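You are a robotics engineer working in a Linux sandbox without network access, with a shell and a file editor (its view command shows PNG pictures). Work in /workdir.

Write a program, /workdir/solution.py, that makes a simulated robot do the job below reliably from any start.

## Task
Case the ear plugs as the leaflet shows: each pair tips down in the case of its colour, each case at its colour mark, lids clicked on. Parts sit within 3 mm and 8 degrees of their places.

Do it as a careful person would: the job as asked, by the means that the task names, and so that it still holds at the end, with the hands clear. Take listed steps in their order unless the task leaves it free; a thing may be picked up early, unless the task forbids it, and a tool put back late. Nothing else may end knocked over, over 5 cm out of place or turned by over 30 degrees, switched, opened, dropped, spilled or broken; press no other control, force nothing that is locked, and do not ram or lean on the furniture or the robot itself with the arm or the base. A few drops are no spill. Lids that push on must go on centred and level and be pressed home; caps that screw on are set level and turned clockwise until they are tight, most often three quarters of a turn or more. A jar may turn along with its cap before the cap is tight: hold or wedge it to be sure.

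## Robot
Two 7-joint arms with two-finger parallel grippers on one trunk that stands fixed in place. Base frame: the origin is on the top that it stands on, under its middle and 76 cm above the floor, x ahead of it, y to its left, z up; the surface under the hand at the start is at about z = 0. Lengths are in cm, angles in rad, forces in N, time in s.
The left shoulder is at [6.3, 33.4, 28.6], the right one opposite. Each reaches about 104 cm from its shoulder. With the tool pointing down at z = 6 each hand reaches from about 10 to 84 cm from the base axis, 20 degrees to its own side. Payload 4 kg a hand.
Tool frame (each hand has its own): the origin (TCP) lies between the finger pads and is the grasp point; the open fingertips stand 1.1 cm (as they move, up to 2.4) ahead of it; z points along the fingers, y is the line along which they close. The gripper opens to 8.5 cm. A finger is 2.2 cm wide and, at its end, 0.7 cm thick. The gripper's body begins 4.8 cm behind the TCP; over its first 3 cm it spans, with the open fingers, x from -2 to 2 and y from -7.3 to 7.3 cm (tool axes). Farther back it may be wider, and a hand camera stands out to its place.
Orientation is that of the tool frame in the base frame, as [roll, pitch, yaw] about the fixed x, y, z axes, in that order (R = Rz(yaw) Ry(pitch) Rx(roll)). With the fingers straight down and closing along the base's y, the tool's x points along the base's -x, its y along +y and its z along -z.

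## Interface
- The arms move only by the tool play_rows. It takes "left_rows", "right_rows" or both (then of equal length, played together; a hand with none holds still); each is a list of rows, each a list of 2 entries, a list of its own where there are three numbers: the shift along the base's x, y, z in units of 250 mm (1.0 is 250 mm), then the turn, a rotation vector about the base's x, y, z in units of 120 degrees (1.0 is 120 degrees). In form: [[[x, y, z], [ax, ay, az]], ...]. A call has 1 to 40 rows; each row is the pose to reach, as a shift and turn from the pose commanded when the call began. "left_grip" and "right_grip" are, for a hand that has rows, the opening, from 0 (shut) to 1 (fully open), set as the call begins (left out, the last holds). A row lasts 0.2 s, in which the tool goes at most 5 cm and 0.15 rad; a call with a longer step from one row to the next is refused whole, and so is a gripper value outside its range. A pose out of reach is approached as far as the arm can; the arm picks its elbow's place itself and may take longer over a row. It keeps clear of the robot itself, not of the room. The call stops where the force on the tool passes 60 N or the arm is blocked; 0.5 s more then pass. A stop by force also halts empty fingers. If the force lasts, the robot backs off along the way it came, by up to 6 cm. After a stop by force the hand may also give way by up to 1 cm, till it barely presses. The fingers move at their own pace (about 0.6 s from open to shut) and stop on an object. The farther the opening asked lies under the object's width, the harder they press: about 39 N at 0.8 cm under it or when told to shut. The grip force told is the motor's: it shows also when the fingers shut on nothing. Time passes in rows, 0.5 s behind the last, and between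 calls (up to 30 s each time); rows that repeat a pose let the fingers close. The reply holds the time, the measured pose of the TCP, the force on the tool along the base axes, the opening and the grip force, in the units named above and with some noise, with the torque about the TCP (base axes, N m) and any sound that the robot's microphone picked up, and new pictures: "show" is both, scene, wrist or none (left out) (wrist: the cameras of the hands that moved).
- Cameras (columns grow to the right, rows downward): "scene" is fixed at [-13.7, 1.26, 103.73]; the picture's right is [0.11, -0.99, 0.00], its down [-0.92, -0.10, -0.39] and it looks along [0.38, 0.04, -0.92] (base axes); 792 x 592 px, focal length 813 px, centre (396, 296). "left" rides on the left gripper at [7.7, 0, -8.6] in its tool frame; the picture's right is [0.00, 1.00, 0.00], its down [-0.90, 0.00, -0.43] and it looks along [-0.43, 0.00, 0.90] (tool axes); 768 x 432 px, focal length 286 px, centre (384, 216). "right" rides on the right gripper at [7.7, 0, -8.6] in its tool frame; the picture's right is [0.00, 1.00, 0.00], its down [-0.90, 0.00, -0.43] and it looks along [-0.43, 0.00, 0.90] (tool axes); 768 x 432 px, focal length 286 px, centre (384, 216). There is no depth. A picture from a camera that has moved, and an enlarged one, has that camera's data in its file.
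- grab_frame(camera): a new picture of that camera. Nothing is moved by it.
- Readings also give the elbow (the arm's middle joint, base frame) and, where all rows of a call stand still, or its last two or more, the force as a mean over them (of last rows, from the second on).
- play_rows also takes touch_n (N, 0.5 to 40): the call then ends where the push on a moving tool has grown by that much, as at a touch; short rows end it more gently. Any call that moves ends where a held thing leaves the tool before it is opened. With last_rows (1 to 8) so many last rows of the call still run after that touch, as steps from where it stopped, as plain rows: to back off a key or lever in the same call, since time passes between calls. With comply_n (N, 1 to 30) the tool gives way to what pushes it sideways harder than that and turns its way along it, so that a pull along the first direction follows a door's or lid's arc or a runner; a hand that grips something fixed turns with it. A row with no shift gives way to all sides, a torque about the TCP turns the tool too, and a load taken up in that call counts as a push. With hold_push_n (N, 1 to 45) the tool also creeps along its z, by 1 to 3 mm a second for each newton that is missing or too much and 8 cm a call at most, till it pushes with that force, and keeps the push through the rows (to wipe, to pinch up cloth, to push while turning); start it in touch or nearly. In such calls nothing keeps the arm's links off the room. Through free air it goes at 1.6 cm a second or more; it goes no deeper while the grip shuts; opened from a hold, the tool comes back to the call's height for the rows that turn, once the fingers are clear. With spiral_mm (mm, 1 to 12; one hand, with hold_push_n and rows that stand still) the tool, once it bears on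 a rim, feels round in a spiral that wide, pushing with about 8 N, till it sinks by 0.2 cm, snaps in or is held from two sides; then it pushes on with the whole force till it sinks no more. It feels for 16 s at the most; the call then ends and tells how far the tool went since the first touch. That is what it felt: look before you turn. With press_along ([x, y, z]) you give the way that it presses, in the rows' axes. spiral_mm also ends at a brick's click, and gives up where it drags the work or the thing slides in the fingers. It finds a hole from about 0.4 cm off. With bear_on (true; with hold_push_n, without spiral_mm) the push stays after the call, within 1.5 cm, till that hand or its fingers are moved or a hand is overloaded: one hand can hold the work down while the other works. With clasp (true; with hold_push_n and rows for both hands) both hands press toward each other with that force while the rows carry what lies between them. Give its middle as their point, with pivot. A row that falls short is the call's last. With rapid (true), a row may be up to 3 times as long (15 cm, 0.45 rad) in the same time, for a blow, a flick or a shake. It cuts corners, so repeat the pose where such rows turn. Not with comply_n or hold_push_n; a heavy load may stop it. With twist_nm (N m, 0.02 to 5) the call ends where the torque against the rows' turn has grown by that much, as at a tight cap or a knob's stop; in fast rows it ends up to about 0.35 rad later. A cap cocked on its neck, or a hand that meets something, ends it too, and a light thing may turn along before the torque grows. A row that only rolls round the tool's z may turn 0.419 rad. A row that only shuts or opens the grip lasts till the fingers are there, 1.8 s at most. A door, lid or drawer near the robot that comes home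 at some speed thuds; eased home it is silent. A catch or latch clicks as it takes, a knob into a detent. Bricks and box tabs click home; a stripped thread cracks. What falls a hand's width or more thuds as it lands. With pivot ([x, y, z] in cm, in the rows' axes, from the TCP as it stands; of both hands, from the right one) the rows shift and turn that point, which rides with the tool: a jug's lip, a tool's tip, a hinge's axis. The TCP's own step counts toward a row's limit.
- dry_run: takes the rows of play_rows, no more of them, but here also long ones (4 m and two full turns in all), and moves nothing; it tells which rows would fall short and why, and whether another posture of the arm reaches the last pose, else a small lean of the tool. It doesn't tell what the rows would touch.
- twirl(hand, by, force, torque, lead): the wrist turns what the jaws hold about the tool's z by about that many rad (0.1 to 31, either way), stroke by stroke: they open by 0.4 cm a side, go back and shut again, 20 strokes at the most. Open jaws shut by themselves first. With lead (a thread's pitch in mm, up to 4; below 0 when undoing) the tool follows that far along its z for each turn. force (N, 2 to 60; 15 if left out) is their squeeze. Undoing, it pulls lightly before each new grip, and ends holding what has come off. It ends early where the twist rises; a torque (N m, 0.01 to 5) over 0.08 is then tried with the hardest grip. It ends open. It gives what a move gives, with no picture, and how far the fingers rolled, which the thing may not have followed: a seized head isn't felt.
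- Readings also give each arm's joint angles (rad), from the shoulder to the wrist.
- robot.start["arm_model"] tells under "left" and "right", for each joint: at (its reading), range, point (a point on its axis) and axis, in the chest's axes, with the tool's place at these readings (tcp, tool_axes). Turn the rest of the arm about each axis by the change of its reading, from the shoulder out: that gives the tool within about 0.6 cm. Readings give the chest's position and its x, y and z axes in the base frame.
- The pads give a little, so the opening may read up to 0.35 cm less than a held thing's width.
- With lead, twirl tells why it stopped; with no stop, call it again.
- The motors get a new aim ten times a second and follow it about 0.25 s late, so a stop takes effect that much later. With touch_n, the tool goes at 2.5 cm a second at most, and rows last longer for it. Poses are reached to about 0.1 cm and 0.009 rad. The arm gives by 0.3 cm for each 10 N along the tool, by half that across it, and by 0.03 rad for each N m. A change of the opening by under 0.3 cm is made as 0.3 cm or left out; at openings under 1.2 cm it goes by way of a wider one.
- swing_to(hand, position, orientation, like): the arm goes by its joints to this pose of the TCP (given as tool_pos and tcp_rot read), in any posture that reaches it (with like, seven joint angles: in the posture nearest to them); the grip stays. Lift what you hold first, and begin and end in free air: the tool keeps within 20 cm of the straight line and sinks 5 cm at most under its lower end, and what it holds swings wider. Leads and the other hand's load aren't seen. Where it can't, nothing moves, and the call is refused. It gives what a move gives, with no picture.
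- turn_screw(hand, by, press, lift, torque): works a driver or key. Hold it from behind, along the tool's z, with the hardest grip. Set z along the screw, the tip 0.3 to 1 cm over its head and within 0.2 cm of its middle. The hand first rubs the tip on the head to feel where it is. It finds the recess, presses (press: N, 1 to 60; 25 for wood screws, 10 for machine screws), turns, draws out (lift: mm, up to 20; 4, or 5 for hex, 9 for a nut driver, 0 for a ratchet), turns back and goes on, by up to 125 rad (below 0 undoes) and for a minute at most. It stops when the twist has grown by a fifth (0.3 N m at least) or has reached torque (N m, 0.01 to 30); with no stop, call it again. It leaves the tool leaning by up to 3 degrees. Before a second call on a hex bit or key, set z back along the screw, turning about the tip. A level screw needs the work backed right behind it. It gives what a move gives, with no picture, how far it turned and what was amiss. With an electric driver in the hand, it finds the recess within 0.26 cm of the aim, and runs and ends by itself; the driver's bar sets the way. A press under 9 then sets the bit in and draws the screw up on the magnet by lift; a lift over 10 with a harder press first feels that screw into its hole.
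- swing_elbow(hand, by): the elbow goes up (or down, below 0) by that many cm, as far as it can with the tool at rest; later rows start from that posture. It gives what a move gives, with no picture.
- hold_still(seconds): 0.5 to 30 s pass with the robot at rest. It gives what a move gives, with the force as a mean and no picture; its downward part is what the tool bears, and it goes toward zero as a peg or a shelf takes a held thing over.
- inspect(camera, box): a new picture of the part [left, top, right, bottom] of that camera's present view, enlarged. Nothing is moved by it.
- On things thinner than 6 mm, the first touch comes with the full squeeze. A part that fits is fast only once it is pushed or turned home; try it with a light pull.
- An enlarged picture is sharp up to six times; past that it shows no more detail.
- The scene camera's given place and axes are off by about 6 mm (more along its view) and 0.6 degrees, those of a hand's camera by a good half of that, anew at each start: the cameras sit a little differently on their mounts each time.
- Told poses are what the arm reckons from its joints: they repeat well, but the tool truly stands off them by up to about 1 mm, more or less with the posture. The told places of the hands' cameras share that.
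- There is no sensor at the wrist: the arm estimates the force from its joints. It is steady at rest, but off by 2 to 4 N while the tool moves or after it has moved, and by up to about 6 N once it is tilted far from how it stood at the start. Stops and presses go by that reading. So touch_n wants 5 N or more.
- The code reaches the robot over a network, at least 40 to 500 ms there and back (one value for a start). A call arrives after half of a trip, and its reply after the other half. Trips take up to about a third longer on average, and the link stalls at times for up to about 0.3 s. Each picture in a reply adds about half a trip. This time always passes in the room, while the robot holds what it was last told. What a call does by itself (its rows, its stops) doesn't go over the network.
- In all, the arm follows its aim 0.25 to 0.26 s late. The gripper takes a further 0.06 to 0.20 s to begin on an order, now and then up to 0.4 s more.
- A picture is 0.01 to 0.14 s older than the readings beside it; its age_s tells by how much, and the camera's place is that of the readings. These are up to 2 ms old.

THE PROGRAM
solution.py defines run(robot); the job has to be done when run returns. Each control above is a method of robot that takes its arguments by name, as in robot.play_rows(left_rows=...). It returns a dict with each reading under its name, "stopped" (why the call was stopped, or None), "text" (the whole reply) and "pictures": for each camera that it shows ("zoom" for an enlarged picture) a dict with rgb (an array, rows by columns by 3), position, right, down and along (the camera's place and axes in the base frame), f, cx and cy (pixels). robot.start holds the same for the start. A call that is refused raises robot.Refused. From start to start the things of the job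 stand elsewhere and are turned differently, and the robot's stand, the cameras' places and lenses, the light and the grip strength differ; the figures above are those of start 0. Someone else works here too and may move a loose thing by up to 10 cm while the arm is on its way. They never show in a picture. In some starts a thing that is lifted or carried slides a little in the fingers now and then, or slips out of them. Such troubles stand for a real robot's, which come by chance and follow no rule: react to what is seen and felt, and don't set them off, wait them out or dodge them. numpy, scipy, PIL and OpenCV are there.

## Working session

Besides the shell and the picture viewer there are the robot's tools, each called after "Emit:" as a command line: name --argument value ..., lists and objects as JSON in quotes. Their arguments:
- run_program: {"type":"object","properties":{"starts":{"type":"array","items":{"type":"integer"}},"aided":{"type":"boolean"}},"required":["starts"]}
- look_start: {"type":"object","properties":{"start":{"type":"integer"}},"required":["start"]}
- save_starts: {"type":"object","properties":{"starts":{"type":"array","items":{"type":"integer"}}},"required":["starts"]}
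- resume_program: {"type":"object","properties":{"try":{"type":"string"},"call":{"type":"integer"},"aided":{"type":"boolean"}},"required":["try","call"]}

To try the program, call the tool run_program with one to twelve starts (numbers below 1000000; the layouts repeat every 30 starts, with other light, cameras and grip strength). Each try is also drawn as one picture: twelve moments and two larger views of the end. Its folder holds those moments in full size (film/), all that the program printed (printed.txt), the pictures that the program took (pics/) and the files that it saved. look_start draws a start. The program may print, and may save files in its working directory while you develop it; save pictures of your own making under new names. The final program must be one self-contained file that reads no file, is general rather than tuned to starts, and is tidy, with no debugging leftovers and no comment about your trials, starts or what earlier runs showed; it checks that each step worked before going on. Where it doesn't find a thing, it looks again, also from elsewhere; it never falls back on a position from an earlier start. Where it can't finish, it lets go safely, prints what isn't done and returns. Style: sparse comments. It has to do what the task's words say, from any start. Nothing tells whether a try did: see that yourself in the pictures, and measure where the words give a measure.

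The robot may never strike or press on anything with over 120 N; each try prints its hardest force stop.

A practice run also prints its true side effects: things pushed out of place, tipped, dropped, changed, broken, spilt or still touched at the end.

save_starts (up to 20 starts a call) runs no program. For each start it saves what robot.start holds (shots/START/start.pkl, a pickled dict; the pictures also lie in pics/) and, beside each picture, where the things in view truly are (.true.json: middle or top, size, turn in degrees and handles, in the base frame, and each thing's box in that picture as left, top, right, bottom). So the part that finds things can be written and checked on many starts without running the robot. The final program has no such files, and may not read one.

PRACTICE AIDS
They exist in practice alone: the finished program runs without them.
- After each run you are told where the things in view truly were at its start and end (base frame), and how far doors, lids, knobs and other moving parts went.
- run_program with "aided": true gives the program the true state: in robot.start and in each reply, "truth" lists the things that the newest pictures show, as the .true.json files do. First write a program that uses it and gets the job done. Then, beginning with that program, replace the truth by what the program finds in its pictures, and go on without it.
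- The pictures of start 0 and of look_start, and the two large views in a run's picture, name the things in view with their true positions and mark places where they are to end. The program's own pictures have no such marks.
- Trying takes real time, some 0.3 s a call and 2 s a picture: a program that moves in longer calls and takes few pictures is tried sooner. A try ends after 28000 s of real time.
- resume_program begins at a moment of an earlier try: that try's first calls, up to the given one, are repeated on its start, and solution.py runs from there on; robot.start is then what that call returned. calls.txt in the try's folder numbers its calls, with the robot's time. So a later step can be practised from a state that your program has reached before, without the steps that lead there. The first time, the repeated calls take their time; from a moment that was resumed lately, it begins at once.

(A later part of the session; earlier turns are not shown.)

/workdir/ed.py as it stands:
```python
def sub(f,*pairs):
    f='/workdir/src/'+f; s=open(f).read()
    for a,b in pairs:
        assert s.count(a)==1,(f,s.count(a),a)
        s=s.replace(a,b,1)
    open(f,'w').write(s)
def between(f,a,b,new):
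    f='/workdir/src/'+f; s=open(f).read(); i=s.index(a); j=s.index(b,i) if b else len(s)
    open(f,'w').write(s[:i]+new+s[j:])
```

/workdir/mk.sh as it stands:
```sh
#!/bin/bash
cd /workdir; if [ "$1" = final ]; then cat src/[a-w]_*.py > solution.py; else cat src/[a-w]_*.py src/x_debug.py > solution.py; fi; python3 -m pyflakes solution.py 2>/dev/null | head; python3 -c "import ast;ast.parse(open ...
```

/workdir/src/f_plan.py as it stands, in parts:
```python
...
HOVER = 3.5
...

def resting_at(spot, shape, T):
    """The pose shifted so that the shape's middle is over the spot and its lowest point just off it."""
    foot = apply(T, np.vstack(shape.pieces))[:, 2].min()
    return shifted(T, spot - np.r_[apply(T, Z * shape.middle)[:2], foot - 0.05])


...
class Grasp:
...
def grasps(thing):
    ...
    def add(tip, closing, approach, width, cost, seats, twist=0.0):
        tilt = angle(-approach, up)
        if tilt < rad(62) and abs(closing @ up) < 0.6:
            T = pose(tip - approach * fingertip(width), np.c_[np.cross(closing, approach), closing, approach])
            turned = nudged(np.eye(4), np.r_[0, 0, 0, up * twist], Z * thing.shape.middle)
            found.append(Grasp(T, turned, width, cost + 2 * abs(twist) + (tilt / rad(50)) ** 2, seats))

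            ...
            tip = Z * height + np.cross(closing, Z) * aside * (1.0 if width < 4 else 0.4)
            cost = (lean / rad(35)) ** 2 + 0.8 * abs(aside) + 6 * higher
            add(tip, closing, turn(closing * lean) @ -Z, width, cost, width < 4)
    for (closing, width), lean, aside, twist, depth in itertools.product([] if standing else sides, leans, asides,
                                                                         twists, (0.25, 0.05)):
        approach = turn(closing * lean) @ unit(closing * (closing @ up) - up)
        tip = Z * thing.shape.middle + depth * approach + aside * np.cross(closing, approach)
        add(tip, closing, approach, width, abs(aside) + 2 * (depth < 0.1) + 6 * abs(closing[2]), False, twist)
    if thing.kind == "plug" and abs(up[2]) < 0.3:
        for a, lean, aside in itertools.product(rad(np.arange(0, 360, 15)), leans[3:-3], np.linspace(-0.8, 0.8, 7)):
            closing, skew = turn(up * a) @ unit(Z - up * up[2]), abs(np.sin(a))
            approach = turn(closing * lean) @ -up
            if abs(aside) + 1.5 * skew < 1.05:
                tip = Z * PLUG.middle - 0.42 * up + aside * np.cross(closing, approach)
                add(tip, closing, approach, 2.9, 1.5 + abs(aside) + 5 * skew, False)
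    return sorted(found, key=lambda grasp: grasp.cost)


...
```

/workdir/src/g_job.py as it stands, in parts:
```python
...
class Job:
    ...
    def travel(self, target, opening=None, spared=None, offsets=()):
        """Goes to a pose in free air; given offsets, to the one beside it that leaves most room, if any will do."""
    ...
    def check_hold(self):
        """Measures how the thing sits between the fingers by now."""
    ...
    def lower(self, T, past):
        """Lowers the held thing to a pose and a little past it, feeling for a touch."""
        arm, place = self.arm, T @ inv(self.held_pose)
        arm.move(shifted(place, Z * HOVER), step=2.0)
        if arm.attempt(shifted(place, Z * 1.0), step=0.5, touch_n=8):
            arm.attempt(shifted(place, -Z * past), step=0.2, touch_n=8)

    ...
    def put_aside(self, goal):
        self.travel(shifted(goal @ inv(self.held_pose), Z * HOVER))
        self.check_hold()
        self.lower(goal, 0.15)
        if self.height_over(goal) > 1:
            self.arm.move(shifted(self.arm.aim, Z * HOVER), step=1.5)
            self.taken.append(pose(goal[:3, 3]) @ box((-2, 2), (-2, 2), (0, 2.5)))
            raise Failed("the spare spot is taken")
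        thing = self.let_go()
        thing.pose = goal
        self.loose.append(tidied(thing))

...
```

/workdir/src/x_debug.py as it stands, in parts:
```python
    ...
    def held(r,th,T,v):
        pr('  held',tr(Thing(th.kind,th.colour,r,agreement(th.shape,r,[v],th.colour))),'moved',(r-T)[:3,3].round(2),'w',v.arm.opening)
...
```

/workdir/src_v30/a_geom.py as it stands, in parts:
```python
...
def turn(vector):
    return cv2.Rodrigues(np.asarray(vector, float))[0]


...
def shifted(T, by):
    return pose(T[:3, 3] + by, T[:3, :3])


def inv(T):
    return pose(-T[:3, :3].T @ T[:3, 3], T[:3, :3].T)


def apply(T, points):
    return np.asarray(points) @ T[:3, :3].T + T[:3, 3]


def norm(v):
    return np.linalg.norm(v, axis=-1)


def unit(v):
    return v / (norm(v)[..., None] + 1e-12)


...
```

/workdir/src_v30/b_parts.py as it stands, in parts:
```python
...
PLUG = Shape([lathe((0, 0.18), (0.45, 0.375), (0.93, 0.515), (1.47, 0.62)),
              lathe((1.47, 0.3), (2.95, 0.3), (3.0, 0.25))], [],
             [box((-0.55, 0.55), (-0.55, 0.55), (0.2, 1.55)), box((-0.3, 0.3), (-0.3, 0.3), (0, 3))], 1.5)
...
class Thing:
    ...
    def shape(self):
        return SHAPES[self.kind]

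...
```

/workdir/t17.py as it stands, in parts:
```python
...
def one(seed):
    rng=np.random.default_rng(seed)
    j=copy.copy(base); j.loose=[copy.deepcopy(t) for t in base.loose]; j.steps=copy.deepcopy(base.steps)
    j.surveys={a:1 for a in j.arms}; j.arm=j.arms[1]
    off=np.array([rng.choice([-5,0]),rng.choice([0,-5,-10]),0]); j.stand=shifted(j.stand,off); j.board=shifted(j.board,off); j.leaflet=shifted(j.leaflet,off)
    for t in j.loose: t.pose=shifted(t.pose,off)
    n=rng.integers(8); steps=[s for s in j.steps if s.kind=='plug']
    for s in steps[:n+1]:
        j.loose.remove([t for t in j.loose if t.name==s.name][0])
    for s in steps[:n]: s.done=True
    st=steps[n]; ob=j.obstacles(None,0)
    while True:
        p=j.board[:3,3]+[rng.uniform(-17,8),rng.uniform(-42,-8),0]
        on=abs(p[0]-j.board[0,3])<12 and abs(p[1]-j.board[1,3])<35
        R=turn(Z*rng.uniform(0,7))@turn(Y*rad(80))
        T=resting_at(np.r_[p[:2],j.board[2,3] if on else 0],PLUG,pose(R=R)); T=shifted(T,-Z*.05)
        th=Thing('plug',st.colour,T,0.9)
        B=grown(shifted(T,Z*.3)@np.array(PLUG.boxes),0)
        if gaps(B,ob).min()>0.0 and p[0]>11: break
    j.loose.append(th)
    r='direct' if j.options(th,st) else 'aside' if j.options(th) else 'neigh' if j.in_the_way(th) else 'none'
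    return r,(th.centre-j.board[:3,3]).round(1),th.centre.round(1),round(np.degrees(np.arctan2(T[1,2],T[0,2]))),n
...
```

```bash
cd /workdir && nproc && sed -i 's/    for t in j.loose: t.pose=shifted(t.pose,off)/&\n    j.arms[0].fence=j.stand[1,3]-32/' t17.py && OMP_NUM_THREADS=1 python3 t17.py 300 | cut -c1-150 | tail -40; cat t18.py | head -20; python3 t18.py | tail -40
```

```text
2
[('purple plug', [-2.2, -35.7, 0.6]), ('teal plug', [3.9, -33.5, 1.5]), ('red plug', [-8.4, -30.1, 1.5]), ('red plug', [1.2, -15.7, 1.5]), ('teal plug
Counter({'aside': 161, 'direct': 127, 'none': 11, 'neigh': 1}) 569.2461919784546
none [-16.  -41.4  -0.3] [ 16.4 -41.6   0.6] -34 4
none [ -3.1 -29.5   0.6] [ 29.3 -34.7   1.5] 86 0
none [-14.1 -30.1  -0.3] [ 13.3 -35.3   0.6] 96 7
none [-15.3 -25.3  -0.3] [ 12.1 -30.5   0.6] -27 1
neigh [  0.6 -34.1   0.6] [ 33.  -39.3   1.5] 18 0
none [-12.5 -41.2  -0.3] [ 14.9 -36.4   0.6] 122 7
none [-14.5 -28.4  -0.3] [ 12.9 -33.6   0.6] -123 1
none [  2.6 -31.8   0.6] [ 30.  -27.    1.5] -117 1
none [ -3.  -36.7  -0.3] [ 24.4 -41.9   0.6] 1 1
none [-14.8 -34.1  -0.3] [ 12.6 -39.3   0.6] 127 7
none [-15.  -32.1  -0.3] [ 12.4 -32.3   0.6] -106 1
none [-14.3 -29.1  -0.3] [ 13.1 -34.3   0.6] 115 3
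import glob,pickle,re,numpy as np,os
n=0;tot=0
for d in sorted(glob.glob('runs/0*_start*')):
    if not os.path.exists(d+'/trace.pkl'): continue
    T=pickle.load(open(d+'/trace.pkl','rb')); tot+=1
    out=open(d+'/out.txt').read().split('\n')
    for k,t in enumerate(T):
        if t[-1] and 'left the tool' in str(t[-1]):
            h=list(t[5])[0].split('_')[0]+'_tool_pos'
            step=[l for l in out if '==' in l and int(l[1:].split()[0])<=t[0]][-1].split('== ')[1]
            cal=[l for l in out if '] cal ' in l][0]; s=np.array(re.findall(r'\[ *([-\d.]+) +([-\d.]+) +3.1',cal)[0],float)
            print(d[5:],step,t[1],t[2],str(t[-1])[11:17],'from',(np.array(T[k-1][4][h][:2])-s).round(0),'at',(np.array(t[4][h][:2])-s).round(0),t[4][h][2])
print(tot)
027_start1 purple plug move take row 4  from [  6. -24.] at [  6. -24.] 8.76
027_start1 purple plug move travel row 7  from [  6. -24.] at [  2. -16.] 9.93
027_start2 purple plug move take row 4  from [  7. -24.] at [  7. -24.] 8.66
028_start12 red plug move travel row 5  from [ -7. -28.] at [ -4. -20.] 9.6
028_start12 red plug move travel row 17 from [  0. -20.] at [ 7. 10.] 10.95
028_start12 red plug move travel row 12 from [ -6. -25.] at [-7.  3.] 10.71
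029_start10 white plug move take row 4  from [  4. -27.] at [  3. -27.] 9.16
029_start16 purple plug move travel row 6  from [  1. -36.] at [ -2. -22.] 9.96
029_start20 white plug move travel row 8  from [ -3. -23.] at [ -7. -10.] 11.02
031_start16 white lid move take row 4  from [ 4. 21.] at [ 4. 21.] 7.26
033_start63 purple plug move take row 4  from [  3. -23.] at [  3. -23.] 9.03
033_start63 purple plug move take row 4  from [  3. -23.] at [  3. -23.] 9.02
033_start71 purple lid move take row 4  from [8. 6.] at [8. 6.] 7.23
033_start76 red plug move take row 4  from [  4. -16.] at [  4. -16.] 8.68
033_start76 teal plug move travel row 20 from [  6. -23.] at [ 4. 27.] 7.01
033_start76 purple plug move travel row 4  from [  1. -36.] at [  1. -28.] 9.69
034_start31 teal plug move travel row 4  from [-10. -17.] at [ -8. -10.] 9.8
034_start31 purple plug move take row 4  from [  7. -24.] at [  7. -24.] 8.67
034_start63 purple plug move travel row 5  from [  0. -33.] at [ -1. -29.] 9.49
034_start76 red plug move travel row 11 from [ -6. -30.] at [-6. -4.] 10.43
49
```

```bash
cd /workdir && cat > e1.py <<'E'
from ed import *
between('f_plan.py','    if thing.kind == "plug" and abs(up[2]) < 0.3:','    return sorted(found, key=lambda grasp: grasp.cost)','''    if thing.kind == "plug" and abs(up[2]) < 0.3:
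        along = unit(Z - up * up[2])
        for a, lean, cant, aside, depth in np.random.default_rng(0).uniform(-1, 1, (2500, 5)) * (np.pi, 0.5, 0.2, 1, 0.13):
            closing = turn(up * a) @ unit(along + up * cant)
            approach = turn(closing * lean) @ unit(closing * (closing @ up) - up)
            tip = Z * PLUG.middle - (0.32 + depth) * up + aside * np.cross(closing, approach)
            cost = 1.5 + abs(aside) + 4 * abs(np.sin(a)) + 6 * abs(cant) - 4 * depth
            add(tip, closing, approach, 1.2 + 1.75 * abs(np.cos(a)), cost, False)
''')
sub('f_plan.py',('''def resting_at(spot, shape, T):
    """The pose shifted so that the shape's middle is over the spot and its lowest point just off it."""
    foot = apply(T, np.vstack(shape.pieces))[:, 2].min()
    return shifted(T, spot - np.r_[apply(T, Z * shape.middle)[:2], foot - 0.05])
''','''def spot_under(shape, T):
    """The point under a shape's middle, just below its lowest point."""
    return np.r_[apply(T, Z * shape.middle)[:2], apply(T, np.vstack(shape.pieces))[:, 2].min() - 0.05]


def resting_at(spot, shape, T):
    return shifted(T, spot - spot_under(shape, T))
'''))
sub('g_job.py',('''        self.travel(shifted(goal @ inv(self.held_pose), Z * HOVER))
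        self.check_hold()
        self.lower(goal, 0.15)
''','''        shape = self.held.shape
        self.travel(shifted(goal @ inv(self.held_pose), Z * HOVER))
        self.check_hold()
        goal = resting_at(spot_under(shape, goal), shape, self.arm.aim @ self.held_pose)
        self.lower(goal, 0.15)
'''))
E
cat ed.py; python3 e1.py; grep -n -A12 'abs(up\[2\]) < 0.3' src/f_plan.py | tail -5
cat > t19.py <<'E'
from t17 import *
import t17
def pos(seed):
    class Stop(Exception): pass
    o=Job.options
    def f(j,th,*a,**k): raise Stop(th.centre)
    Job.options=f
    try: one(seed)
    except Stop as e: return e.args[0]
    finally: Job.options=o
if __name__=='__main__':
    want=np.array([[16.4,-41.6],[29.3,-34.7],[13.3,-35.3],[12.1,-30.5],[14.9,-36.4],[12.9,-33.6],[30,-27],[24.4,-41.9],[12.6,-39.3],[12.4,-32.3],[13.1,-34.3]])
    seeds=[s for s in range(300) if norm(want-pos(s)[:2]).min()<.08]; print(seeds)
    with Pool(2) as P:
        for r in P.map(one,seeds,1): print(*r)
E
OMP_NUM_THREADS=1 python3 t19.py | tail -14
```

```text
def sub(f,*pairs):
    f='/workdir/src/'+f; s=open(f).read()
    for a,b in pairs:
        assert s.count(a)==1,(f,s.count(a),a)
        s=s.replace(a,b,1)
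    open(f,'w').write(s)
def between(f,a,b,new):
    f='/workdir/src/'+f; s=open(f).read(); i=s.index(a); j=s.index(b,i) if b else len(s)
    open(f,'w').write(s[:i]+new+s[j:])
118-    return sorted(found, key=lambda grasp: grasp.cost)
119-
120-
121-@dataclass
122-class Plan:
[0, 17, 108, 137, 185, 191, 195, 201, 203, 286, 288]
aside [-16.  -41.4  -0.3] [ 16.4 -41.6   0.6] -34 4
aside [ -3.1 -29.5   0.6] [ 29.3 -34.7   1.5] 86 0
none [-14.1 -30.1  -0.3] [ 13.3 -35.3   0.6] 96 7
none [-15.3 -25.3  -0.3] [ 12.1 -30.5   0.6] -27 1
aside [-12.5 -41.2  -0.3] [ 14.9 -36.4   0.6] 122 7
none [-14.5 -28.4  -0.3] [ 12.9 -33.6   0.6] -123 1
neigh [  2.6 -31.8   0.6] [ 30.  -27.    1.5] -117 1
aside [ -3.  -36.7  -0.3] [ 24.4 -41.9   0.6] 1 1
none [-14.8 -34.1  -0.3] [ 12.6 -39.3   0.6] 127 7
none [-15.  -32.1  -0.3] [ 12.4 -32.3   0.6] -106 1
none [-14.3 -29.1  -0.3] [ 13.1 -34.3   0.6] 115 3
```

```bash
cd /workdir && sed -n '/== purple lid/,/== white lid/p' runs/034_start76/out.txt | grep -v dry_run | cut -c1-170 | sed 's/  */ /g' | head -24; echo; grep -B3 -A8 "isn't where it was" runs/034_start31/out.txt | grep -v dry_run | cut -c1-170 | sed 's/  */ /g'
```

```text
[601 678s] == purple lid
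[604 678s] plan right direct cost 1.3 open 4.7 at [39.1 14.1 2.1] head -178>-90 lean 0>0
[610 684s] seen clear lid [39.14 14. 2.13] tilt 0 sc 0.87 | err [-0.06 0.1 0.13] ttilt 0 dyaw 0.1
[613 687s] . play_rows [[2.0, -0.2, 2.2]] ["stopped in row 4 (right hand): the force on the tool changed by as much as was asked; the commanded pose now lies on the r
[615 690s] FAIL the clear lid wasn't caught w 4.73
[642 710s] stock cl0.79 leaflet [17.1 13.6]
[672 752s] stock cl0.93 leaflet [17.1 13.7]
[675 752s] plan left direct cost 1.3 open 4.7 at [39.2 13.9 2. ] head -179>-90 lean 0>0
[681 761s] seen clear lid [39.17 13.93 2.05] tilt 0 sc 0.94 | err [-0.03 0.03 0.05] ttilt 0 dyaw 0.4
[684 764s] . play_rows [[-1.8, -0.3, 6.0]] ["stopped in row 3 (left hand): the force on the tool changed by as much as was asked; the commanded pose now lies on the r
[686 766s] FAIL the clear lid wasn't caught w 4.76
[719 807s] stock cl0.84 cl0.78 leaflet [17.1 13.6]
[722 807s] plan right direct cost 1.5 open 4.7 at [38.6 17.6 3.3] head -88>-90 lean 14>20
[728 815s] seen clear lid [38.57 17.49 3.45] tilt 33 sc 0.89 | err [-0.13 0.09 0.15] ttilt 33 dyaw 0.3
[732 820s] shut 3.2 [2.6, -0.4, 2.4]
[737 825s] held clear lid [22.63 1.93 8.77] tilt 1 sc 0.93 | err [-0.07 0.03 -0.03] ttilt 1 dyaw -0.2 moved [-0.03 -0. -0.09] w 3.2
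[738 825s] stand [0. 0.06] 0.95
[741 831s] lower short 0.02 off [-0.02 0.05] stand [29.21 5.05]
[741 831s] home True 0.02 off [-0.02 0.05]
[745 838s] . play_rows [[1.3, -2.3, 1.5]] ["stopped in row 11 (right hand): the force on the tool changed by as much as was asked; the commanded pose now lies on the 
[745 838s] press 32 from z 8.93
[746 841s] . play_rows [[0.7, -1.7, 2.0]] ['heard: snap', "stopped in row 11 (right hand): the force on the tool changed by as much as was asked; the commanded pose n
[748 843s] pressed True -0.06
[748 843s] == white lid

[71 84s] == teal case
[74 84s] plan right direct cost 1.3 open 4.7 at [33.8 15. 2.1] head -8>-90 lean 0>0
[80 91s] seen teal case [33.83 14.94 2.1 ] tilt 0 sc 0.46 | err [8.73 0.04 0. ] ttilt 0 dyaw -2.3
[80 91s] FAIL the teal case isn't where it was w 4.68
[104 112s] stock cl0.93 pc0.88 wc0.87 cl0.85 cl0.85 tc0.80 leaflet [17.2 13.8]
[107 112s] plan right direct cost 0.9 open 4.7 at [24.5 14.9 2.1] head -6>-90 lean 0>0
[113 124s] seen teal case [24.47 14.84 2.12] tilt 0 sc 0.90 | err [-0.03 -0.06 0.02] ttilt 0 dyaw 0.5
[117 130s] shut 3.2 [-2.4, 1.8, 3.7]
[122 136s] held teal case [17.85 -1.96 6.97] tilt 0 sc 0.96 | err [ 0.05 0.04 -0.03] ttilt 0 dyaw 0.0 moved [ 0.01 -0. -0.06] w 3.2
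[123 136s] stand [-0.02 0.06] 0.89
[126 143s] lower short -0.07 off [0.01 0.07] stand [24.34 -5.03]
[126 143s] home True -0.07 off [0.01 0.07]
```

```bash
cd /workdir && rm -rf runs/*/pics && sed -i "s/^FAULTS=.*/FAULTS={'plug':0.0,'case':0.0,'lid':0.0}/" src/x_debug.py && ./mk.sh && awk 'length>120{print FILENAME": "FNR": "length}' src/[a-w]_*.py
```

```text
1668 solution.py
src/b_parts.py: 27: 124
src/d_find.py: 64: 121
src/d_find.py: 268: 123
src/f_plan.py: 112: 123
src/g_job.py: 168: 122
src/g_job.py: 183: 125
src/g_job.py: 195: 121
src/g_job.py: 279: 122
src/g_job.py: 327: 125
```

Emit:
run_program --starts '[61,79,57,93,97,47,42,48,53,38]' --aided true

```text
start 61: the program ran to its end; ended at 785 s after 551 calls; force stops 0; side effects: none; picture: runs/035_start61/film.png
truly, at the start (base frame, cm): sample case middle [24.1, 20.8, 2.1], turned 93.0 degrees; sample ear plug middle [21.3, -32.4, 2.6], turned -90.0 degrees; sample ear plug middle [29.2, -21.4, 2.4], turned 79.0 degrees; sample case middle [33.8, 15.0, 2.1], turned 172.0 degrees; sample ear plug middle [14.7, -21.9, 1.5], turned 66.0 degrees; sample ear plug middle [23.3, -38.2, 2.4], turned -106.0 degrees; sample case middle [29.4, 28.5, 2.1], turned 178.0 degrees; sample ear plug middle [14.9, -33.9, 1.5], turned -3.0 degrees; sample ear plug middle [30.6, -28.9, 2.4], turned -11.0 degrees; sample case middle [19.0, 12.5, 2.1], turned -63.0 degrees; sample ear plug middle [14.9, -25.5, 1.5], turned -40.0 degrees; sample ear plug middle [27.7, -32.4, 2.6], turned -90.0 degrees; sample case lid middle [35.3, 8.2, 2.1], turned -86.0 degrees; sample case lid middle [35.3, -0.6, 2.1], turned -96.0 degrees; sample case lid middle [38.0, -9.9, 2.1], turned -96.0 degrees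; sample case lid middle [35.3, -18.2, 2.1], turned -92.0 degrees
truly, at the end (base frame, cm): sample case middle [25.5, 4.2, 3.5], turned 90.0 degrees; sample ear plug middle [25.5, 3.1, 4.4], turned -97.0 degrees; sample ear plug middle [25.5, 5.4, 4.4], turned 110.0 degrees; sample case middle [25.5, -1.9, 3.5], turned 90.0 degrees; sample ear plug middle [25.6, -0.8, 4.4], turned 49.0 degrees; sample ear plug middle [25.6, -3.1, 4.4], turned -64.0 degrees; sample case middle [25.6, -8.2, 3.5], turned 90.0 degrees; sample ear plug middle [25.5, -9.3, 4.4], turned -104.0 degrees; sample ear plug middle [25.6, -7.0, 4.4], turned 76.0 degrees; sample case middle [25.5, -14.3, 3.5], turned -90.0 degrees; sample ear plug middle [25.5, -13.1, 4.4], turned -47.0 degrees; sample ear plug middle [25.5, -15.4, 4.4], turned -95.0 degrees; sample case lid middle [25.6, -8.2, 5.3], turned -90.0 degrees; sample case lid middle [25.5, 4.2, 5.3], turned -90.0 degrees; sample case lid middle [25.5, -14.3, 5.3], turned -90.0 degrees; sample case lid middle [25.5, -1.9, 5.3], turned -90.0 degrees
All done.

start 79: the program ran to its end; ended at 816 s after 604 calls; force stops 0; side effects: none; picture: runs/035_start79/film.png
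truly, at the start (base frame, cm): sample case middle [23.6, 30.4, 2.0], turned -147.0 degrees; sample ear plug middle [17.7, -34.7, 2.4], turned -138.0 degrees; sample ear plug middle [31.7, -24.5, 2.4], turned 90.0 degrees; sample case middle [29.7, 14.5, 2.1], turned -98.0 degrees; sample ear plug middle [14.7, -20.6, 1.5], turned 112.0 degrees; sample ear plug middle [25.7, -37.4, 2.4], turned 46.0 degrees; sample case middle [32.0, 21.7, 2.1], turned -14.0 degrees; sample ear plug middle [20.0, -40.6, 1.5], turned 146.0 degrees; sample ear plug middle [30.5, -29.9, 2.4], turned -153.0 degrees; sample case middle [23.2, 16.7, 2.1], turned -23.0 degrees; sample ear plug middle [23.6, -27.9, 2.4], turned -164.0 degrees; sample ear plug middle [27.7, -32.4, 2.6], turned -90.0 degrees; sample case lid middle [36.7, 10.1, 2.1], turned 51.0 degrees; sample case lid middle [34.1, -1.0, 2.1], turned -123.0 degrees; sample case lid middle [36.8, -9.3, 2.1], turned 84.0 degrees; sample case lid middle [36.1, -16.5, 2.1], turned 142.0 degrees
truly, at the end (base frame, cm): sample case middle [25.5, 4.3, 3.5], turned 90.0 degrees; sample ear plug middle [25.4, 3.1, 4.4], turned 136.0 degrees; sample ear plug middle [25.5, 5.4, 4.4], turned 88.0 degrees; sample case middle [25.5, -1.9, 3.5], turned -90.0 degrees; sample ear plug middle [25.5, -0.8, 4.4], turned 98.0 degrees; sample ear plug middle [25.5, -3.1, 4.4], turned 166.0 degrees; sample case middle [25.5, -8.1, 3.5], turned -90.0 degrees; sample ear plug middle [25.4, -9.2, 4.4], turned 143.0 degrees; sample ear plug middle [25.5, -6.9, 4.4], turned -66.0 degrees; sample case middle [25.5, -14.4, 3.5], turned -90.0 degrees; sample ear plug middle [25.5, -13.2, 4.4], turned -76.0 degrees; sample ear plug middle [25.5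, -15.5, 4.4], turned -123.0 degrees; sample case lid middle [25.5, -8.1, 5.3], turned 90.0 degrees; sample case lid middle [25.5, -1.9, 5.4], turned -90.0 degrees; sample case lid middle [25.5, 4.3, 5.3], turned 90.0 degrees; sample case lid middle [25.5, -14.4, 5.3], turned 90.0 degrees
white plug: the left arm didn't get there: stopped in row 4 (left hand): the held thing left the tool; the commanded pose is now the measured one
All done.

start 57: the program ran to its end; ended at 776 s after 608 calls; force stops 0; side effects: none; picture: runs/035_start57/film.png
truly, at the start (base frame, cm): sample case middle [14.2, 26.3, 1.8], turned 148.0 degrees; sample ear plug middle [21.3, -32.4, 2.6], turned -90.0 degrees; sample ear plug middle [24.1, -26.5, 2.4], turned -159.0 degrees; sample case middle [24.3, 12.6, 2.1], turned 84.0 degrees; sample ear plug middle [27.9, -40.8, 1.5], turned -86.0 degrees; sample case middle [27.6, 20.4, 2.1], turned -167.0 degrees; sample ear plug middle [14.6, -38.3, 1.5], turned -127.0 degrees; sample ear plug middle [27.7, -28.2, 2.6], turned -90.0 degrees; sample case middle [15.7, 15.1, 2.1], turned -30.0 degrees; sample ear plug middle [32.7, -33.9, 2.4], turned 93.0 degrees; sample case lid middle [35.3, 8.2, 2.1], turned -86.0 degrees; sample case lid middle [35.3, -0.6, 2.1], turned -96.0 degrees; sample case lid middle [35.3, -9.4, 2.1], turned -87.0 degrees; sample case lid middle [35.3, -18.2, 2.1], turned -92.0 degrees; sampler leaflet middle [51.0, 8.5, 13.3], turned -90.0 degrees; sample stand middle [24.3, -5.0, 2.0], turned -90.0 degrees
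truly, at the end (base frame, cm): sample case middle [25.5, 4.3, 3.5], turned 90.0 degrees; sample case middle [25.5, -1.9, 3.5], turned 90.0 degrees; sample ear plug middle [25.5, -3.1, 4.4], turned 162.0 degrees; sample case middle [25.5, -8.1, 3.5], turned -90.0 degrees; sample ear plug middle [25.6, -7.0, 4.4], turned -69.0 degrees; sample ear plug middle [25.6, -9.2, 4.4], turned -104.0 degrees; sample case middle [25.5, -14.3, 3.5], turned -90.0 degrees; sample ear plug middle [25.5, -15.5, 4.4], turned 19.0 degrees; sample ear plug middle [25.5, -13.2, 4.4], turned 101.0 degrees; sample case lid middle [25.5, -8.1, 5.3], turned -90.0 degrees; sample case lid middle [25.5, 4.3, 5.3], turned -90.0 degrees; sample case lid middle [25.5, -1.9, 5.4], turned -90.0 degrees; sample case lid middle [25.5, -14.3, 5.4], turned -90.0 degrees; camera swivel arm middle [25.6, -63.5, 38.3], turned to -0.0 degrees (shut -90.0, open 90.0); mobile phone middle [20.3, -70.5, 32.4], turned -112.0 degrees; table tripod middle [25.1, -62.8, 18.2], turned -90.0 degrees
truly, parts that move: camera swivel arm turns from -90 (shut) to 90 (open) degrees: -0 at the start, -0 to -0 on the way, -0 at the end; right mouse button slides from 0 (shut) to 1 (open) mm: -0 at the start, -0 to -0 on the way, -0 at the end
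red lid: the clear lid isn't where it was
All done.

start 93: the program ran to its end; ended at 685 s after 582 calls; force stops 0; side effects: none; picture: runs/035_start93/film.png
truly, at the start (base frame, cm): sample case middle [29.3, 23.0, 2.1], turned 116.0 degrees; sample ear plug middle [21.3, -31.5, 2.4], turned -5.0 degrees; sample ear plug middle [32.7, -24.0, 2.6], turned -90.0 degrees; sample case middle [34.7, 14.5, 2.1], turned -98.0 degrees; sample ear plug middle [22.5, -25.3, 2.4], turned 54.0 degrees; sample ear plug middle [37.8, -41.1, 1.5], turned -176.0 degrees; sample case middle [35.1, 23.8, 2.1], turned -94.0 degrees; sample ear plug middle [30.4, -38.4, 2.4], turned 115.0 degrees; sample ear plug middle [32.7, -28.2, 2.6], turned -90.0 degrees; sample case middle [18.9, 13.3, 1.7], turned -103.0 degrees; sample ear plug middle [26.3, -28.2, 2.6], turned -90.0 degrees; sample ear plug middle [36.6, -30.7, 2.4], turned 17.0 degrees; sample case lid middle [41.0, 10.5, 2.1], turned 100.0 degrees; sample case lid middle [41.0, 1.3, 2.1], turned 87.0 degrees; sample case lid middle [40.3, -9.4, 2.1], turned -87.0 degrees; sample case lid middle [43.2, -17.1, 2.1], turned 152.0 degrees
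truly, at the end (base frame, cm): sample case middle [30.5, 4.3, 3.5], turned 90.0 degrees; sample ear plug middle [30.5, 3.2, 4.4], turned -88.0 degrees; sample case middle [30.5, -1.9, 3.5], turned -90.0 degrees; sample ear plug middle [30.5, -0.8, 4.4], turned 48.0 degrees; sample ear plug middle [30.5, -3.1, 4.4], turned 169.0 degrees; sample case middle [30.6, -8.1, 3.5], turned -90.0 degrees; sample ear plug middle [30.6, -9.2, 4.4], turned -137.0 degrees; sample ear plug middle [30.5, -6.9, 4.4], turned -88.0 degrees; sample case middle [30.5, -14.3, 3.5], turned -90.0 degrees; sample ear plug middle [30.5, -15.5, 4.4], turned -79.0 degrees; sample ear plug middle [30.6, -13.2, 4.4], turned 14.0 degrees; sample case lid middle [30.5, -14.3, 5.3], turned 90.0 degrees; sample case lid middle [30.5, -1.9, 5.3], turned 90.0 degrees; sample case lid middle [30.5, 4.3, 5.3], turned -90.0 degrees; sample case lid middle [30.6, -8.1, 5.3], turned 90.0 degrees; table tripod middle [30.1, -62.8, 18.2], turned -90.0 degrees
purple case: the purple case isn't where it was
All done.

start 97: the program ran to its end; ended at 855 s after 607 calls; force stops 0; side effects: none; picture: runs/035_start97/film.png
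truly, at the start (base frame, cm): sample case middle [28.6, 24.9, 2.1], turned 58.0 degrees; sample ear plug middle [26.3, -32.4, 2.6], turned -90.0 degrees; sample ear plug middle [32.7, -24.0, 2.6], turned -90.0 degrees; sample case middle [34.7, 14.5, 2.1], turned -98.0 degrees; sample ear plug middle [23.6, -21.1, 2.4], turned 26.0 degrees; sample ear plug middle [35.0, -35.6, 2.4], turned 20.0 degrees; sample case middle [35.8, 25.6, 2.1], turned -164.0 degrees; sample ear plug middle [18.9, -37.6, 0.6], turned 125.0 degrees; sample ear plug middle [32.7, -28.2, 2.6], turned -90.0 degrees; sample case middle [21.9, 18.5, 2.1], turned 73.0 degrees; sample ear plug middle [21.3, -26.0, 2.4], turned -52.0 degrees; sample ear plug middle [32.7, -32.4, 2.6], turned -90.0 degrees; sample case lid middle [40.7, 3.9, 2.1], turned 136.0 degrees; sample case lid middle [40.3, -3.1, 2.1], turned -23.0 degrees; sample case lid middle [39.7, -10.8, 2.1], turned 49.0 degrees; sample case lid middle [44.9, -18.0, 2.0], turned -8.0 degrees
truly, at the end (base frame, cm): sample case middle [30.5, 4.3, 3.5], turned 90.0 degrees; sample case middle [30.5, -1.8, 3.5], turned -90.0 degrees; sample ear plug middle [30.5, -0.7, 4.4], turned -14.0 degrees; sample ear plug middle [30.4, -3.0, 4.4], turned 108.0 degrees; sample case middle [30.5, -8.1, 3.5], turned -90.0 degrees; sample ear plug middle [30.4, -9.3, 4.4], turned 116.0 degrees; sample ear plug middle [30.5, -6.9, 4.4], turned -99.0 degrees; sample case middle [30.5, -14.3, 3.5], turned 90.0 degrees; sample ear plug middle [30.5, -15.5, 4.4], turned -6.0 degrees; sample ear plug middle [30.4, -13.1, 4.4], turned -98.0 degrees; sample case lid middle [30.5, 4.3, 5.4], turned 90.0 degrees; sample case lid middle [30.4, -14.3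, 5.4], turned -90.0 degrees; sample case lid middle [30.5, -1.8, 5.3], turned 90.0 degrees; sample case lid middle [30.5, -8.1, 5.3], turned -90.0 degrees; camera head middle [30.3, -64.5, 38.6], turned to -0.0 degrees (shut -45.0, open 45.0); mobile phone middle [25.3, -70.4, 32.4], turned -112.0 degrees
truly, parts that move: camera head turns from -45 (shut) to 45 (open) degrees: -0 at the start, -0 to -0 on the way, -0 at the end
All done.

start 47: the program ran to its end; ended at 1022 s after 714 calls; force stops 0; side effects: none; picture: runs/035_start47/film.png
truly, at the start (base frame, cm): sample case middle [16.2, 35.2, 2.1], turned -140.0 degrees; sample ear plug middle [21.3, -22.4, 2.6], turned -90.0 degrees; sample ear plug middle [25.7, -11.9, 2.4], turned -81.0 degrees; sample case middle [30.3, 25.8, 2.1], turned -1.0 degrees; sample ear plug middle [21.3, -14.0, 2.6], turned -90.0 degrees; sample ear plug middle [28.4, -31.3, 1.5], turned -118.0 degrees; sample case middle [25.2, 37.0, 2.1], turned -25.0 degrees; sample ear plug middle [14.0, -30.2, 0.6], turned 118.0 degrees; sample ear plug middle [27.7, -18.2, 2.6], turned -90.0 degrees; sample case middle [19.7, 26.4, 2.1], turned 21.0 degrees; sample ear plug middle [17.1, -15.9, 2.4], turned -36.0 degrees; sample ear plug middle [24.1, -22.2, 2.4], turned -116.0 degrees; sample case lid middle [33.5, 19.9, 2.1], turned -180.0 degrees; sample case lid middle [33.9, 6.4, 2.1], turned -48.0 degrees; sample case lid middle [32.9, -2.0, 2.1], turned -174.0 degrees; sample case lid middle [40.0, -10.3, 1.9], turned 53.0 degrees
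truly, at the end (base frame, cm): sample case middle [25.5, 14.3, 3.5], turned 90.0 degrees; sample case middle [25.5, 8.1, 3.5], turned -90.0 degrees; sample ear plug middle [25.5, 6.9, 4.4], turned -96.0 degrees; sample ear plug middle [25.5, 9.2, 4.4], turned -124.0 degrees; sample case middle [25.5, 1.9, 3.5], turned -90.0 degrees; sample ear plug middle [25.4, 0.8, 4.4], turned 180.0 degrees; sample ear plug middle [25.5, 3.1, 4.4], turned -97.0 degrees; sample case middle [25.5, -4.3, 3.5], turned 90.0 degrees; sample ear plug middle [25.4, -5.4, 4.4], turned -7.0 degrees; sample ear plug middle [25.5, -3.1, 4.4], turned -20.0 degrees; sample case lid middle [25.5, 1.9, 5.3], turned -90.0 degrees; sample case lid middle [25.5, 8.1, 5.3], turned -90.0 degrees; sample case lid middle [25.5, 14.3, 5.3], turned -90.0 degrees; sample case lid middle [25.5, -4.3, 5.3], turned 90.0 degrees; mobile phone middle [20.3, -60.5, 32.4], turned -112.0 degrees; camera head middle [25.3, -54.6, 38.6], turned to -0.0 degrees (shut -45.0, open 45.0)
truly, parts that move: camera head turns from -45 (shut) to 45 (open) degrees: -0 at the start, -0 to -0 on the way, -0 at the end
white case: the white case wasn't caught
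purple plug: the left arm didn't get there: stopped in row 23 (left hand): the held thing left the tool; the commanded pose is now the measured one
All done.

start 42: the program ran to its end; ended at 745 s after 538 calls; force stops 0; side effects: none; picture: runs/035_start42/film.png
truly, at the start (base frame, cm): sample case middle [20.2, 38.2, 2.1], turned 106.0 degrees; sample ear plug middle [17.5, -22.5, 2.4], turned -159.0 degrees; sample ear plug middle [24.0, -14.7, 2.4], turned -86.0 degrees; sample case middle [28.2, 22.9, 2.1], turned -42.0 degrees; sample ear plug middle [14.0, -11.6, 0.6], turned 102.0 degrees; sample ear plug middle [31.4, -29.4, 2.4], turned -147.0 degrees; sample case middle [29.8, 37.4, 2.1], turned -122.0 degrees; sample ear plug middle [30.1, -20.5, 2.4], turned -138.0 degrees; sample case middle [14.5, 20.9, 1.8], turned -162.0 degrees; sample ear plug middle [17.9, -18.6, 2.4], turned 173.0 degrees; sample ear plug middle [33.5, -22.6, 2.4], turned -91.0 degrees; sample case lid middle [35.3, 18.2, 2.1], turned -86.0 degrees; sample case lid middle [35.3, 9.4, 2.1], turned -96.0 degrees; sample case lid middle [37.8, 0.3, 2.1], turned 94.0 degrees; sample case lid middle [38.6, -7.2, 2.1], turned 66.0 degrees; sampler leaflet middle [51.0, 18.5, 13.3], turned -90.0 degrees
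truly, at the end (base frame, cm): sample case middle [25.5, 14.2, 3.5], turned 90.0 degrees; sample ear plug middle [25.5, 15.4, 4.4], turned -161.0 degrees; sample ear plug middle [25.5, 13.1, 4.4], turned -173.0 degrees; sample case middle [25.5, 8.1, 3.5], turned -90.0 degrees; sample ear plug middle [25.4, 6.9, 4.4], turned 39.0 degrees; sample ear plug middle [25.4, 9.2, 4.4], turned -138.0 degrees; sample case middle [25.5, 1.9, 3.5], turned -90.0 degrees; sample ear plug middle [25.5, 0.8, 4.4], turned -86.0 degrees; sample ear plug middle [25.5, 3.1, 4.4], turned 138.0 degrees; sample case middle [25.5, -4.3, 3.5], turned -90.0 degrees; sample ear plug middle [25.5, -5.5, 4.4], turned -103.0 degrees; sample ear plug middle [25.4, -3.1, 4.4], turned -91.0 degrees; sample case lid middle [25.5, -4.3, 5.3], turned -90.0 degrees; sample case lid middle [25.5, 14.2, 5.3], turned -90.0 degrees; sample case lid middle [25.5, 1.9, 5.3], turned 90.0 degrees; sample case lid middle [25.5, 8.1, 5.3], turned 90.0 degrees
truly, parts that move: right mouse button slides from 0 (shut) to 1 (open) mm: -0 at the start, -0 to -0 on the way, -0 at the end
All done.

start 48: the program ran to its end; ended at 694 s after 611 calls; force stops 0; side effects: none; picture: runs/035_start48/film.png
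truly, at the start (base frame, cm): sample case middle [14.8, 28.6, 1.9], turned -165.0 degrees; sample ear plug middle [16.6, -32.8, 2.4], turned 90.0 degrees; sample ear plug middle [24.0, -21.5, 2.4], turned 50.0 degrees; sample case middle [29.7, 14.5, 2.1], turned -98.0 degrees; sample ear plug middle [24.4, -38.4, 2.4], turned 49.0 degrees; sample case middle [24.5, 31.4, 1.7], turned -172.0 degrees; sample ear plug middle [14.7, -40.2, 1.5], turned 43.0 degrees; sample ear plug middle [18.5, -29.6, 2.4], turned 13.0 degrees; sample case middle [20.8, 19.4, 2.1], turned 5.0 degrees; sample ear plug middle [19.4, -30.8, 2.4], turned 9.0 degrees; sample ear plug middle [29.8, -34.2, 2.4], turned 104.0 degrees; sample case lid middle [36.7, 11.2, 2.1], turned 133.0 degrees; sample case lid middle [36.2, 2.4, 2.1], turned 143.0 degrees; sample case lid middle [35.3, -9.4, 2.1], turned -87.0 degrees; sample case lid middle [35.3, -18.2, 2.1], turned -92.0 degrees; sampler leaflet middle [51.0, 8.5, 13.3], turned -90.0 degrees
truly, at the end (base frame, cm): sample case middle [25.5, 4.3, 3.5], turned -90.0 degrees; sample case middle [25.5, -1.9, 3.5], turned -90.0 degrees; sample case middle [25.5, -8.1, 3.5], turned 90.0 degrees; sample ear plug middle [25.4, -9.3, 4.4], turned -14.0 degrees; sample case middle [25.5, -14.3, 3.5], turned 90.0 degrees; sample ear plug middle [25.5, -13.1, 4.4], turned 17.0 degrees; sample ear plug middle [25.5, -15.4, 4.4], turned 106.0 degrees; sample case lid middle [25.5, -8.1, 5.4], turned 90.0 degrees; sample case lid middle [25.5, -14.3, 5.3], turned 90.0 degrees; sample case lid middle [25.4, 4.3, 5.4], turned -90.0 degrees; sample case lid middle [25.5, -1.9, 5.3], turned -90.0 degrees; camera head middle [25.3, -64.6, 38.6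], turned to -0.0 degrees (shut -45.0, open 45.0); camera swivel arm middle [25.6, -63.5, 38.3], turned to -0.0 degrees (shut -90.0, open 90.0); mobile phone middle [20.3, -70.5, 32.4], turned -112.0 degrees; pocket camera middle [25.0, -65.1, 33.4], turned -112.0 degrees; small camera plug middle [27.7, -66.2, 29.9], turned -112.0 degrees
truly, parts that move: camera head turns from -45 (shut) to 45 (open) degrees: -0 at the start, -0 to -0 on the way, -0 at the end; camera swivel arm turns from -90 (shut) to 90 (open) degrees: -0 at the start, -0 to -0 on the way, -0 at the end
All done.

start 53: the program ran to its end; ended at 876 s after 678 calls; force stops 0; side effects: none; picture: runs/035_start53/film.png
truly, at the start (base frame, cm): sample case middle [25.2, 33.0, 2.1], turned -83.0 degrees; sample ear plug middle [22.4, -25.9, 2.4], turned 110.0 degrees; sample ear plug middle [32.7, -19.0, 2.6], turned -90.0 degrees; sample case middle [32.4, 20.4, 2.1], turned -101.0 degrees; sample ear plug middle [29.0, -16.9, 2.4], turned -124.0 degrees; sample ear plug middle [31.2, -36.6, 0.6], turned -167.0 degrees; sample case middle [37.0, 30.2, 2.1], turned -79.0 degrees; sample ear plug middle [22.7, -29.5, 1.5], turned 137.0 degrees; sample ear plug middle [32.7, -23.2, 2.6], turned -90.0 degrees; sample case middle [20.0, 25.0, 2.0], turned 17.0 degrees; sample ear plug middle [22.9, -22.3, 2.4], turned 141.0 degrees; sample ear plug middle [37.8, -24.9, 2.4], turned 139.0 degrees; sample case lid middle [40.0, 16.6, 2.1], turned 96.0 degrees; sample case lid middle [40.3, 4.4, 2.1], turned -96.0 degrees; sample case lid middle [40.3, -4.4, 2.1], turned -87.0 degrees; sample case lid middle [40.3, -13.2, 2.1], turned -92.0 degrees
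truly, at the end (base frame, cm): sample case middle [30.5, 9.3, 3.5], turned -90.0 degrees; sample ear plug middle [30.5, 10.5, 4.4], turned 114.0 degrees; sample ear plug middle [30.5, 8.1, 4.4], turned -78.0 degrees; sample case middle [30.5, 3.1, 3.5], turned -90.0 degrees; sample ear plug middle [30.5, 4.3, 4.4], turned 146.0 degrees; sample ear plug middle [30.4, 2.0, 4.4], turned 45.0 degrees; sample case middle [30.5, -3.1, 3.5], turned -90.0 degrees; sample ear plug middle [30.5, -4.3, 4.4], turned 122.0 degrees; sample ear plug middle [30.5, -2.0, 4.4], turned -104.0 degrees; sample case middle [30.6, -9.4, 3.5], turned 90.0 degrees; sample ear plug middle [30.5, -10.5, 4.4], turned -138.0 degrees; sample ear plug middle [30.6, -8.2, 4.4], turned 134.0 degrees; sample case lid middle [30.6, -9.4, 5.3], turned 90.0 degrees; sample case lid middle [30.5, 3.1, 5.3], turned -90.0 degrees; sample case lid middle [30.5, 9.3, 5.3], turned -90.0 degrees; sample case lid middle [30.5, -3.1, 5.4], turned -90.0 degrees
truly, parts that move: right mouse button slides from 0 (shut) to 1 (open) mm: -0 at the start, -0 to -0 on the way, -0 at the end
white plug: the right arm didn't get there: stopped in row 4 (right hand): the held thing left the tool; the commanded pose is now the measured one
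All done.

start 38: the program ran to its end; ended at 730 s after 650 calls; force stops 0; side effects: none; picture: runs/035_start38/film.png
truly, at the start (base frame, cm): sample case middle [21.3, 22.4, 2.1], turned -105.0 degrees; sample ear plug middle [22.9, -37.6, 2.4], turned -108.0 degrees; sample ear plug middle [35.0, -20.6, 2.4], turned 0.0 degrees; sample case middle [34.7, 14.5, 2.1], turned -98.0 degrees; sample ear plug middle [24.1, -24.0, 2.4], turned 99.0 degrees; sample ear plug middle [35.0, -40.9, 1.5], turned -44.0 degrees; sample case middle [31.2, 22.6, 2.1], turned 48.0 degrees; sample ear plug middle [24.8, -42.2, 0.6], turned 170.0 degrees; sample ear plug middle [32.7, -28.2, 2.6], turned -90.0 degrees; sample case middle [24.5, 13.2, 2.1], turned 75.0 degrees; sample ear plug middle [24.3, -28.6, 2.4], turned 83.0 degrees; sample ear plug middle [29.3, -37.3, 2.4], turned -133.0 degrees; sample case lid middle [41.5, 9.7, 2.1], turned 122.0 degrees; sample case lid middle [40.3, -0.6, 2.1], turned -96.0 degrees; sample case lid middle [40.3, -9.4, 2.1], turned -87.0 degrees; sample case lid middle [40.3, -18.2, 2.1], turned -92.0 degrees
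truly, at the end (base frame, cm): sample case middle [30.5, 4.2, 3.5], turned -90.0 degrees; sample ear plug middle [30.5, 3.1, 4.4], turned -107.0 degrees; sample ear plug middle [30.6, 5.4, 4.4], turned 32.0 degrees; sample case middle [30.5, -1.9, 3.5], turned -90.0 degrees; sample ear plug middle [30.6, -3.1, 4.4], turned 104.0 degrees; sample ear plug middle [30.5, -0.8, 4.4], turned -69.0 degrees; sample case middle [30.5, -8.1, 3.5], turned 90.0 degrees; sample ear plug middle [30.5, -9.3, 4.4], turned 30.0 degrees; sample ear plug middle [30.5, -7.0, 4.4], turned -83.0 degrees; sample case middle [30.5, -14.3, 3.5], turned 90.0 degrees; sample ear plug middle [30.5, -15.4, 4.4], turned 78.0 degrees; sample ear plug middle [30.5, -13.2, 4.4], turned -58.0 degrees; sample case lid middle [30.5, -1.9, 5.4], turned 90.0 degrees; sample case lid middle [30.5, -8.1, 5.3], turned -90.0 degrees; sample case lid middle [30.5, -14.3, 5.4], turned -90.0 degrees; sample case lid middle [30.5, 4.2, 5.4], turned -90.0 degrees
teal case: the teal case isn't where it was
All done.
```

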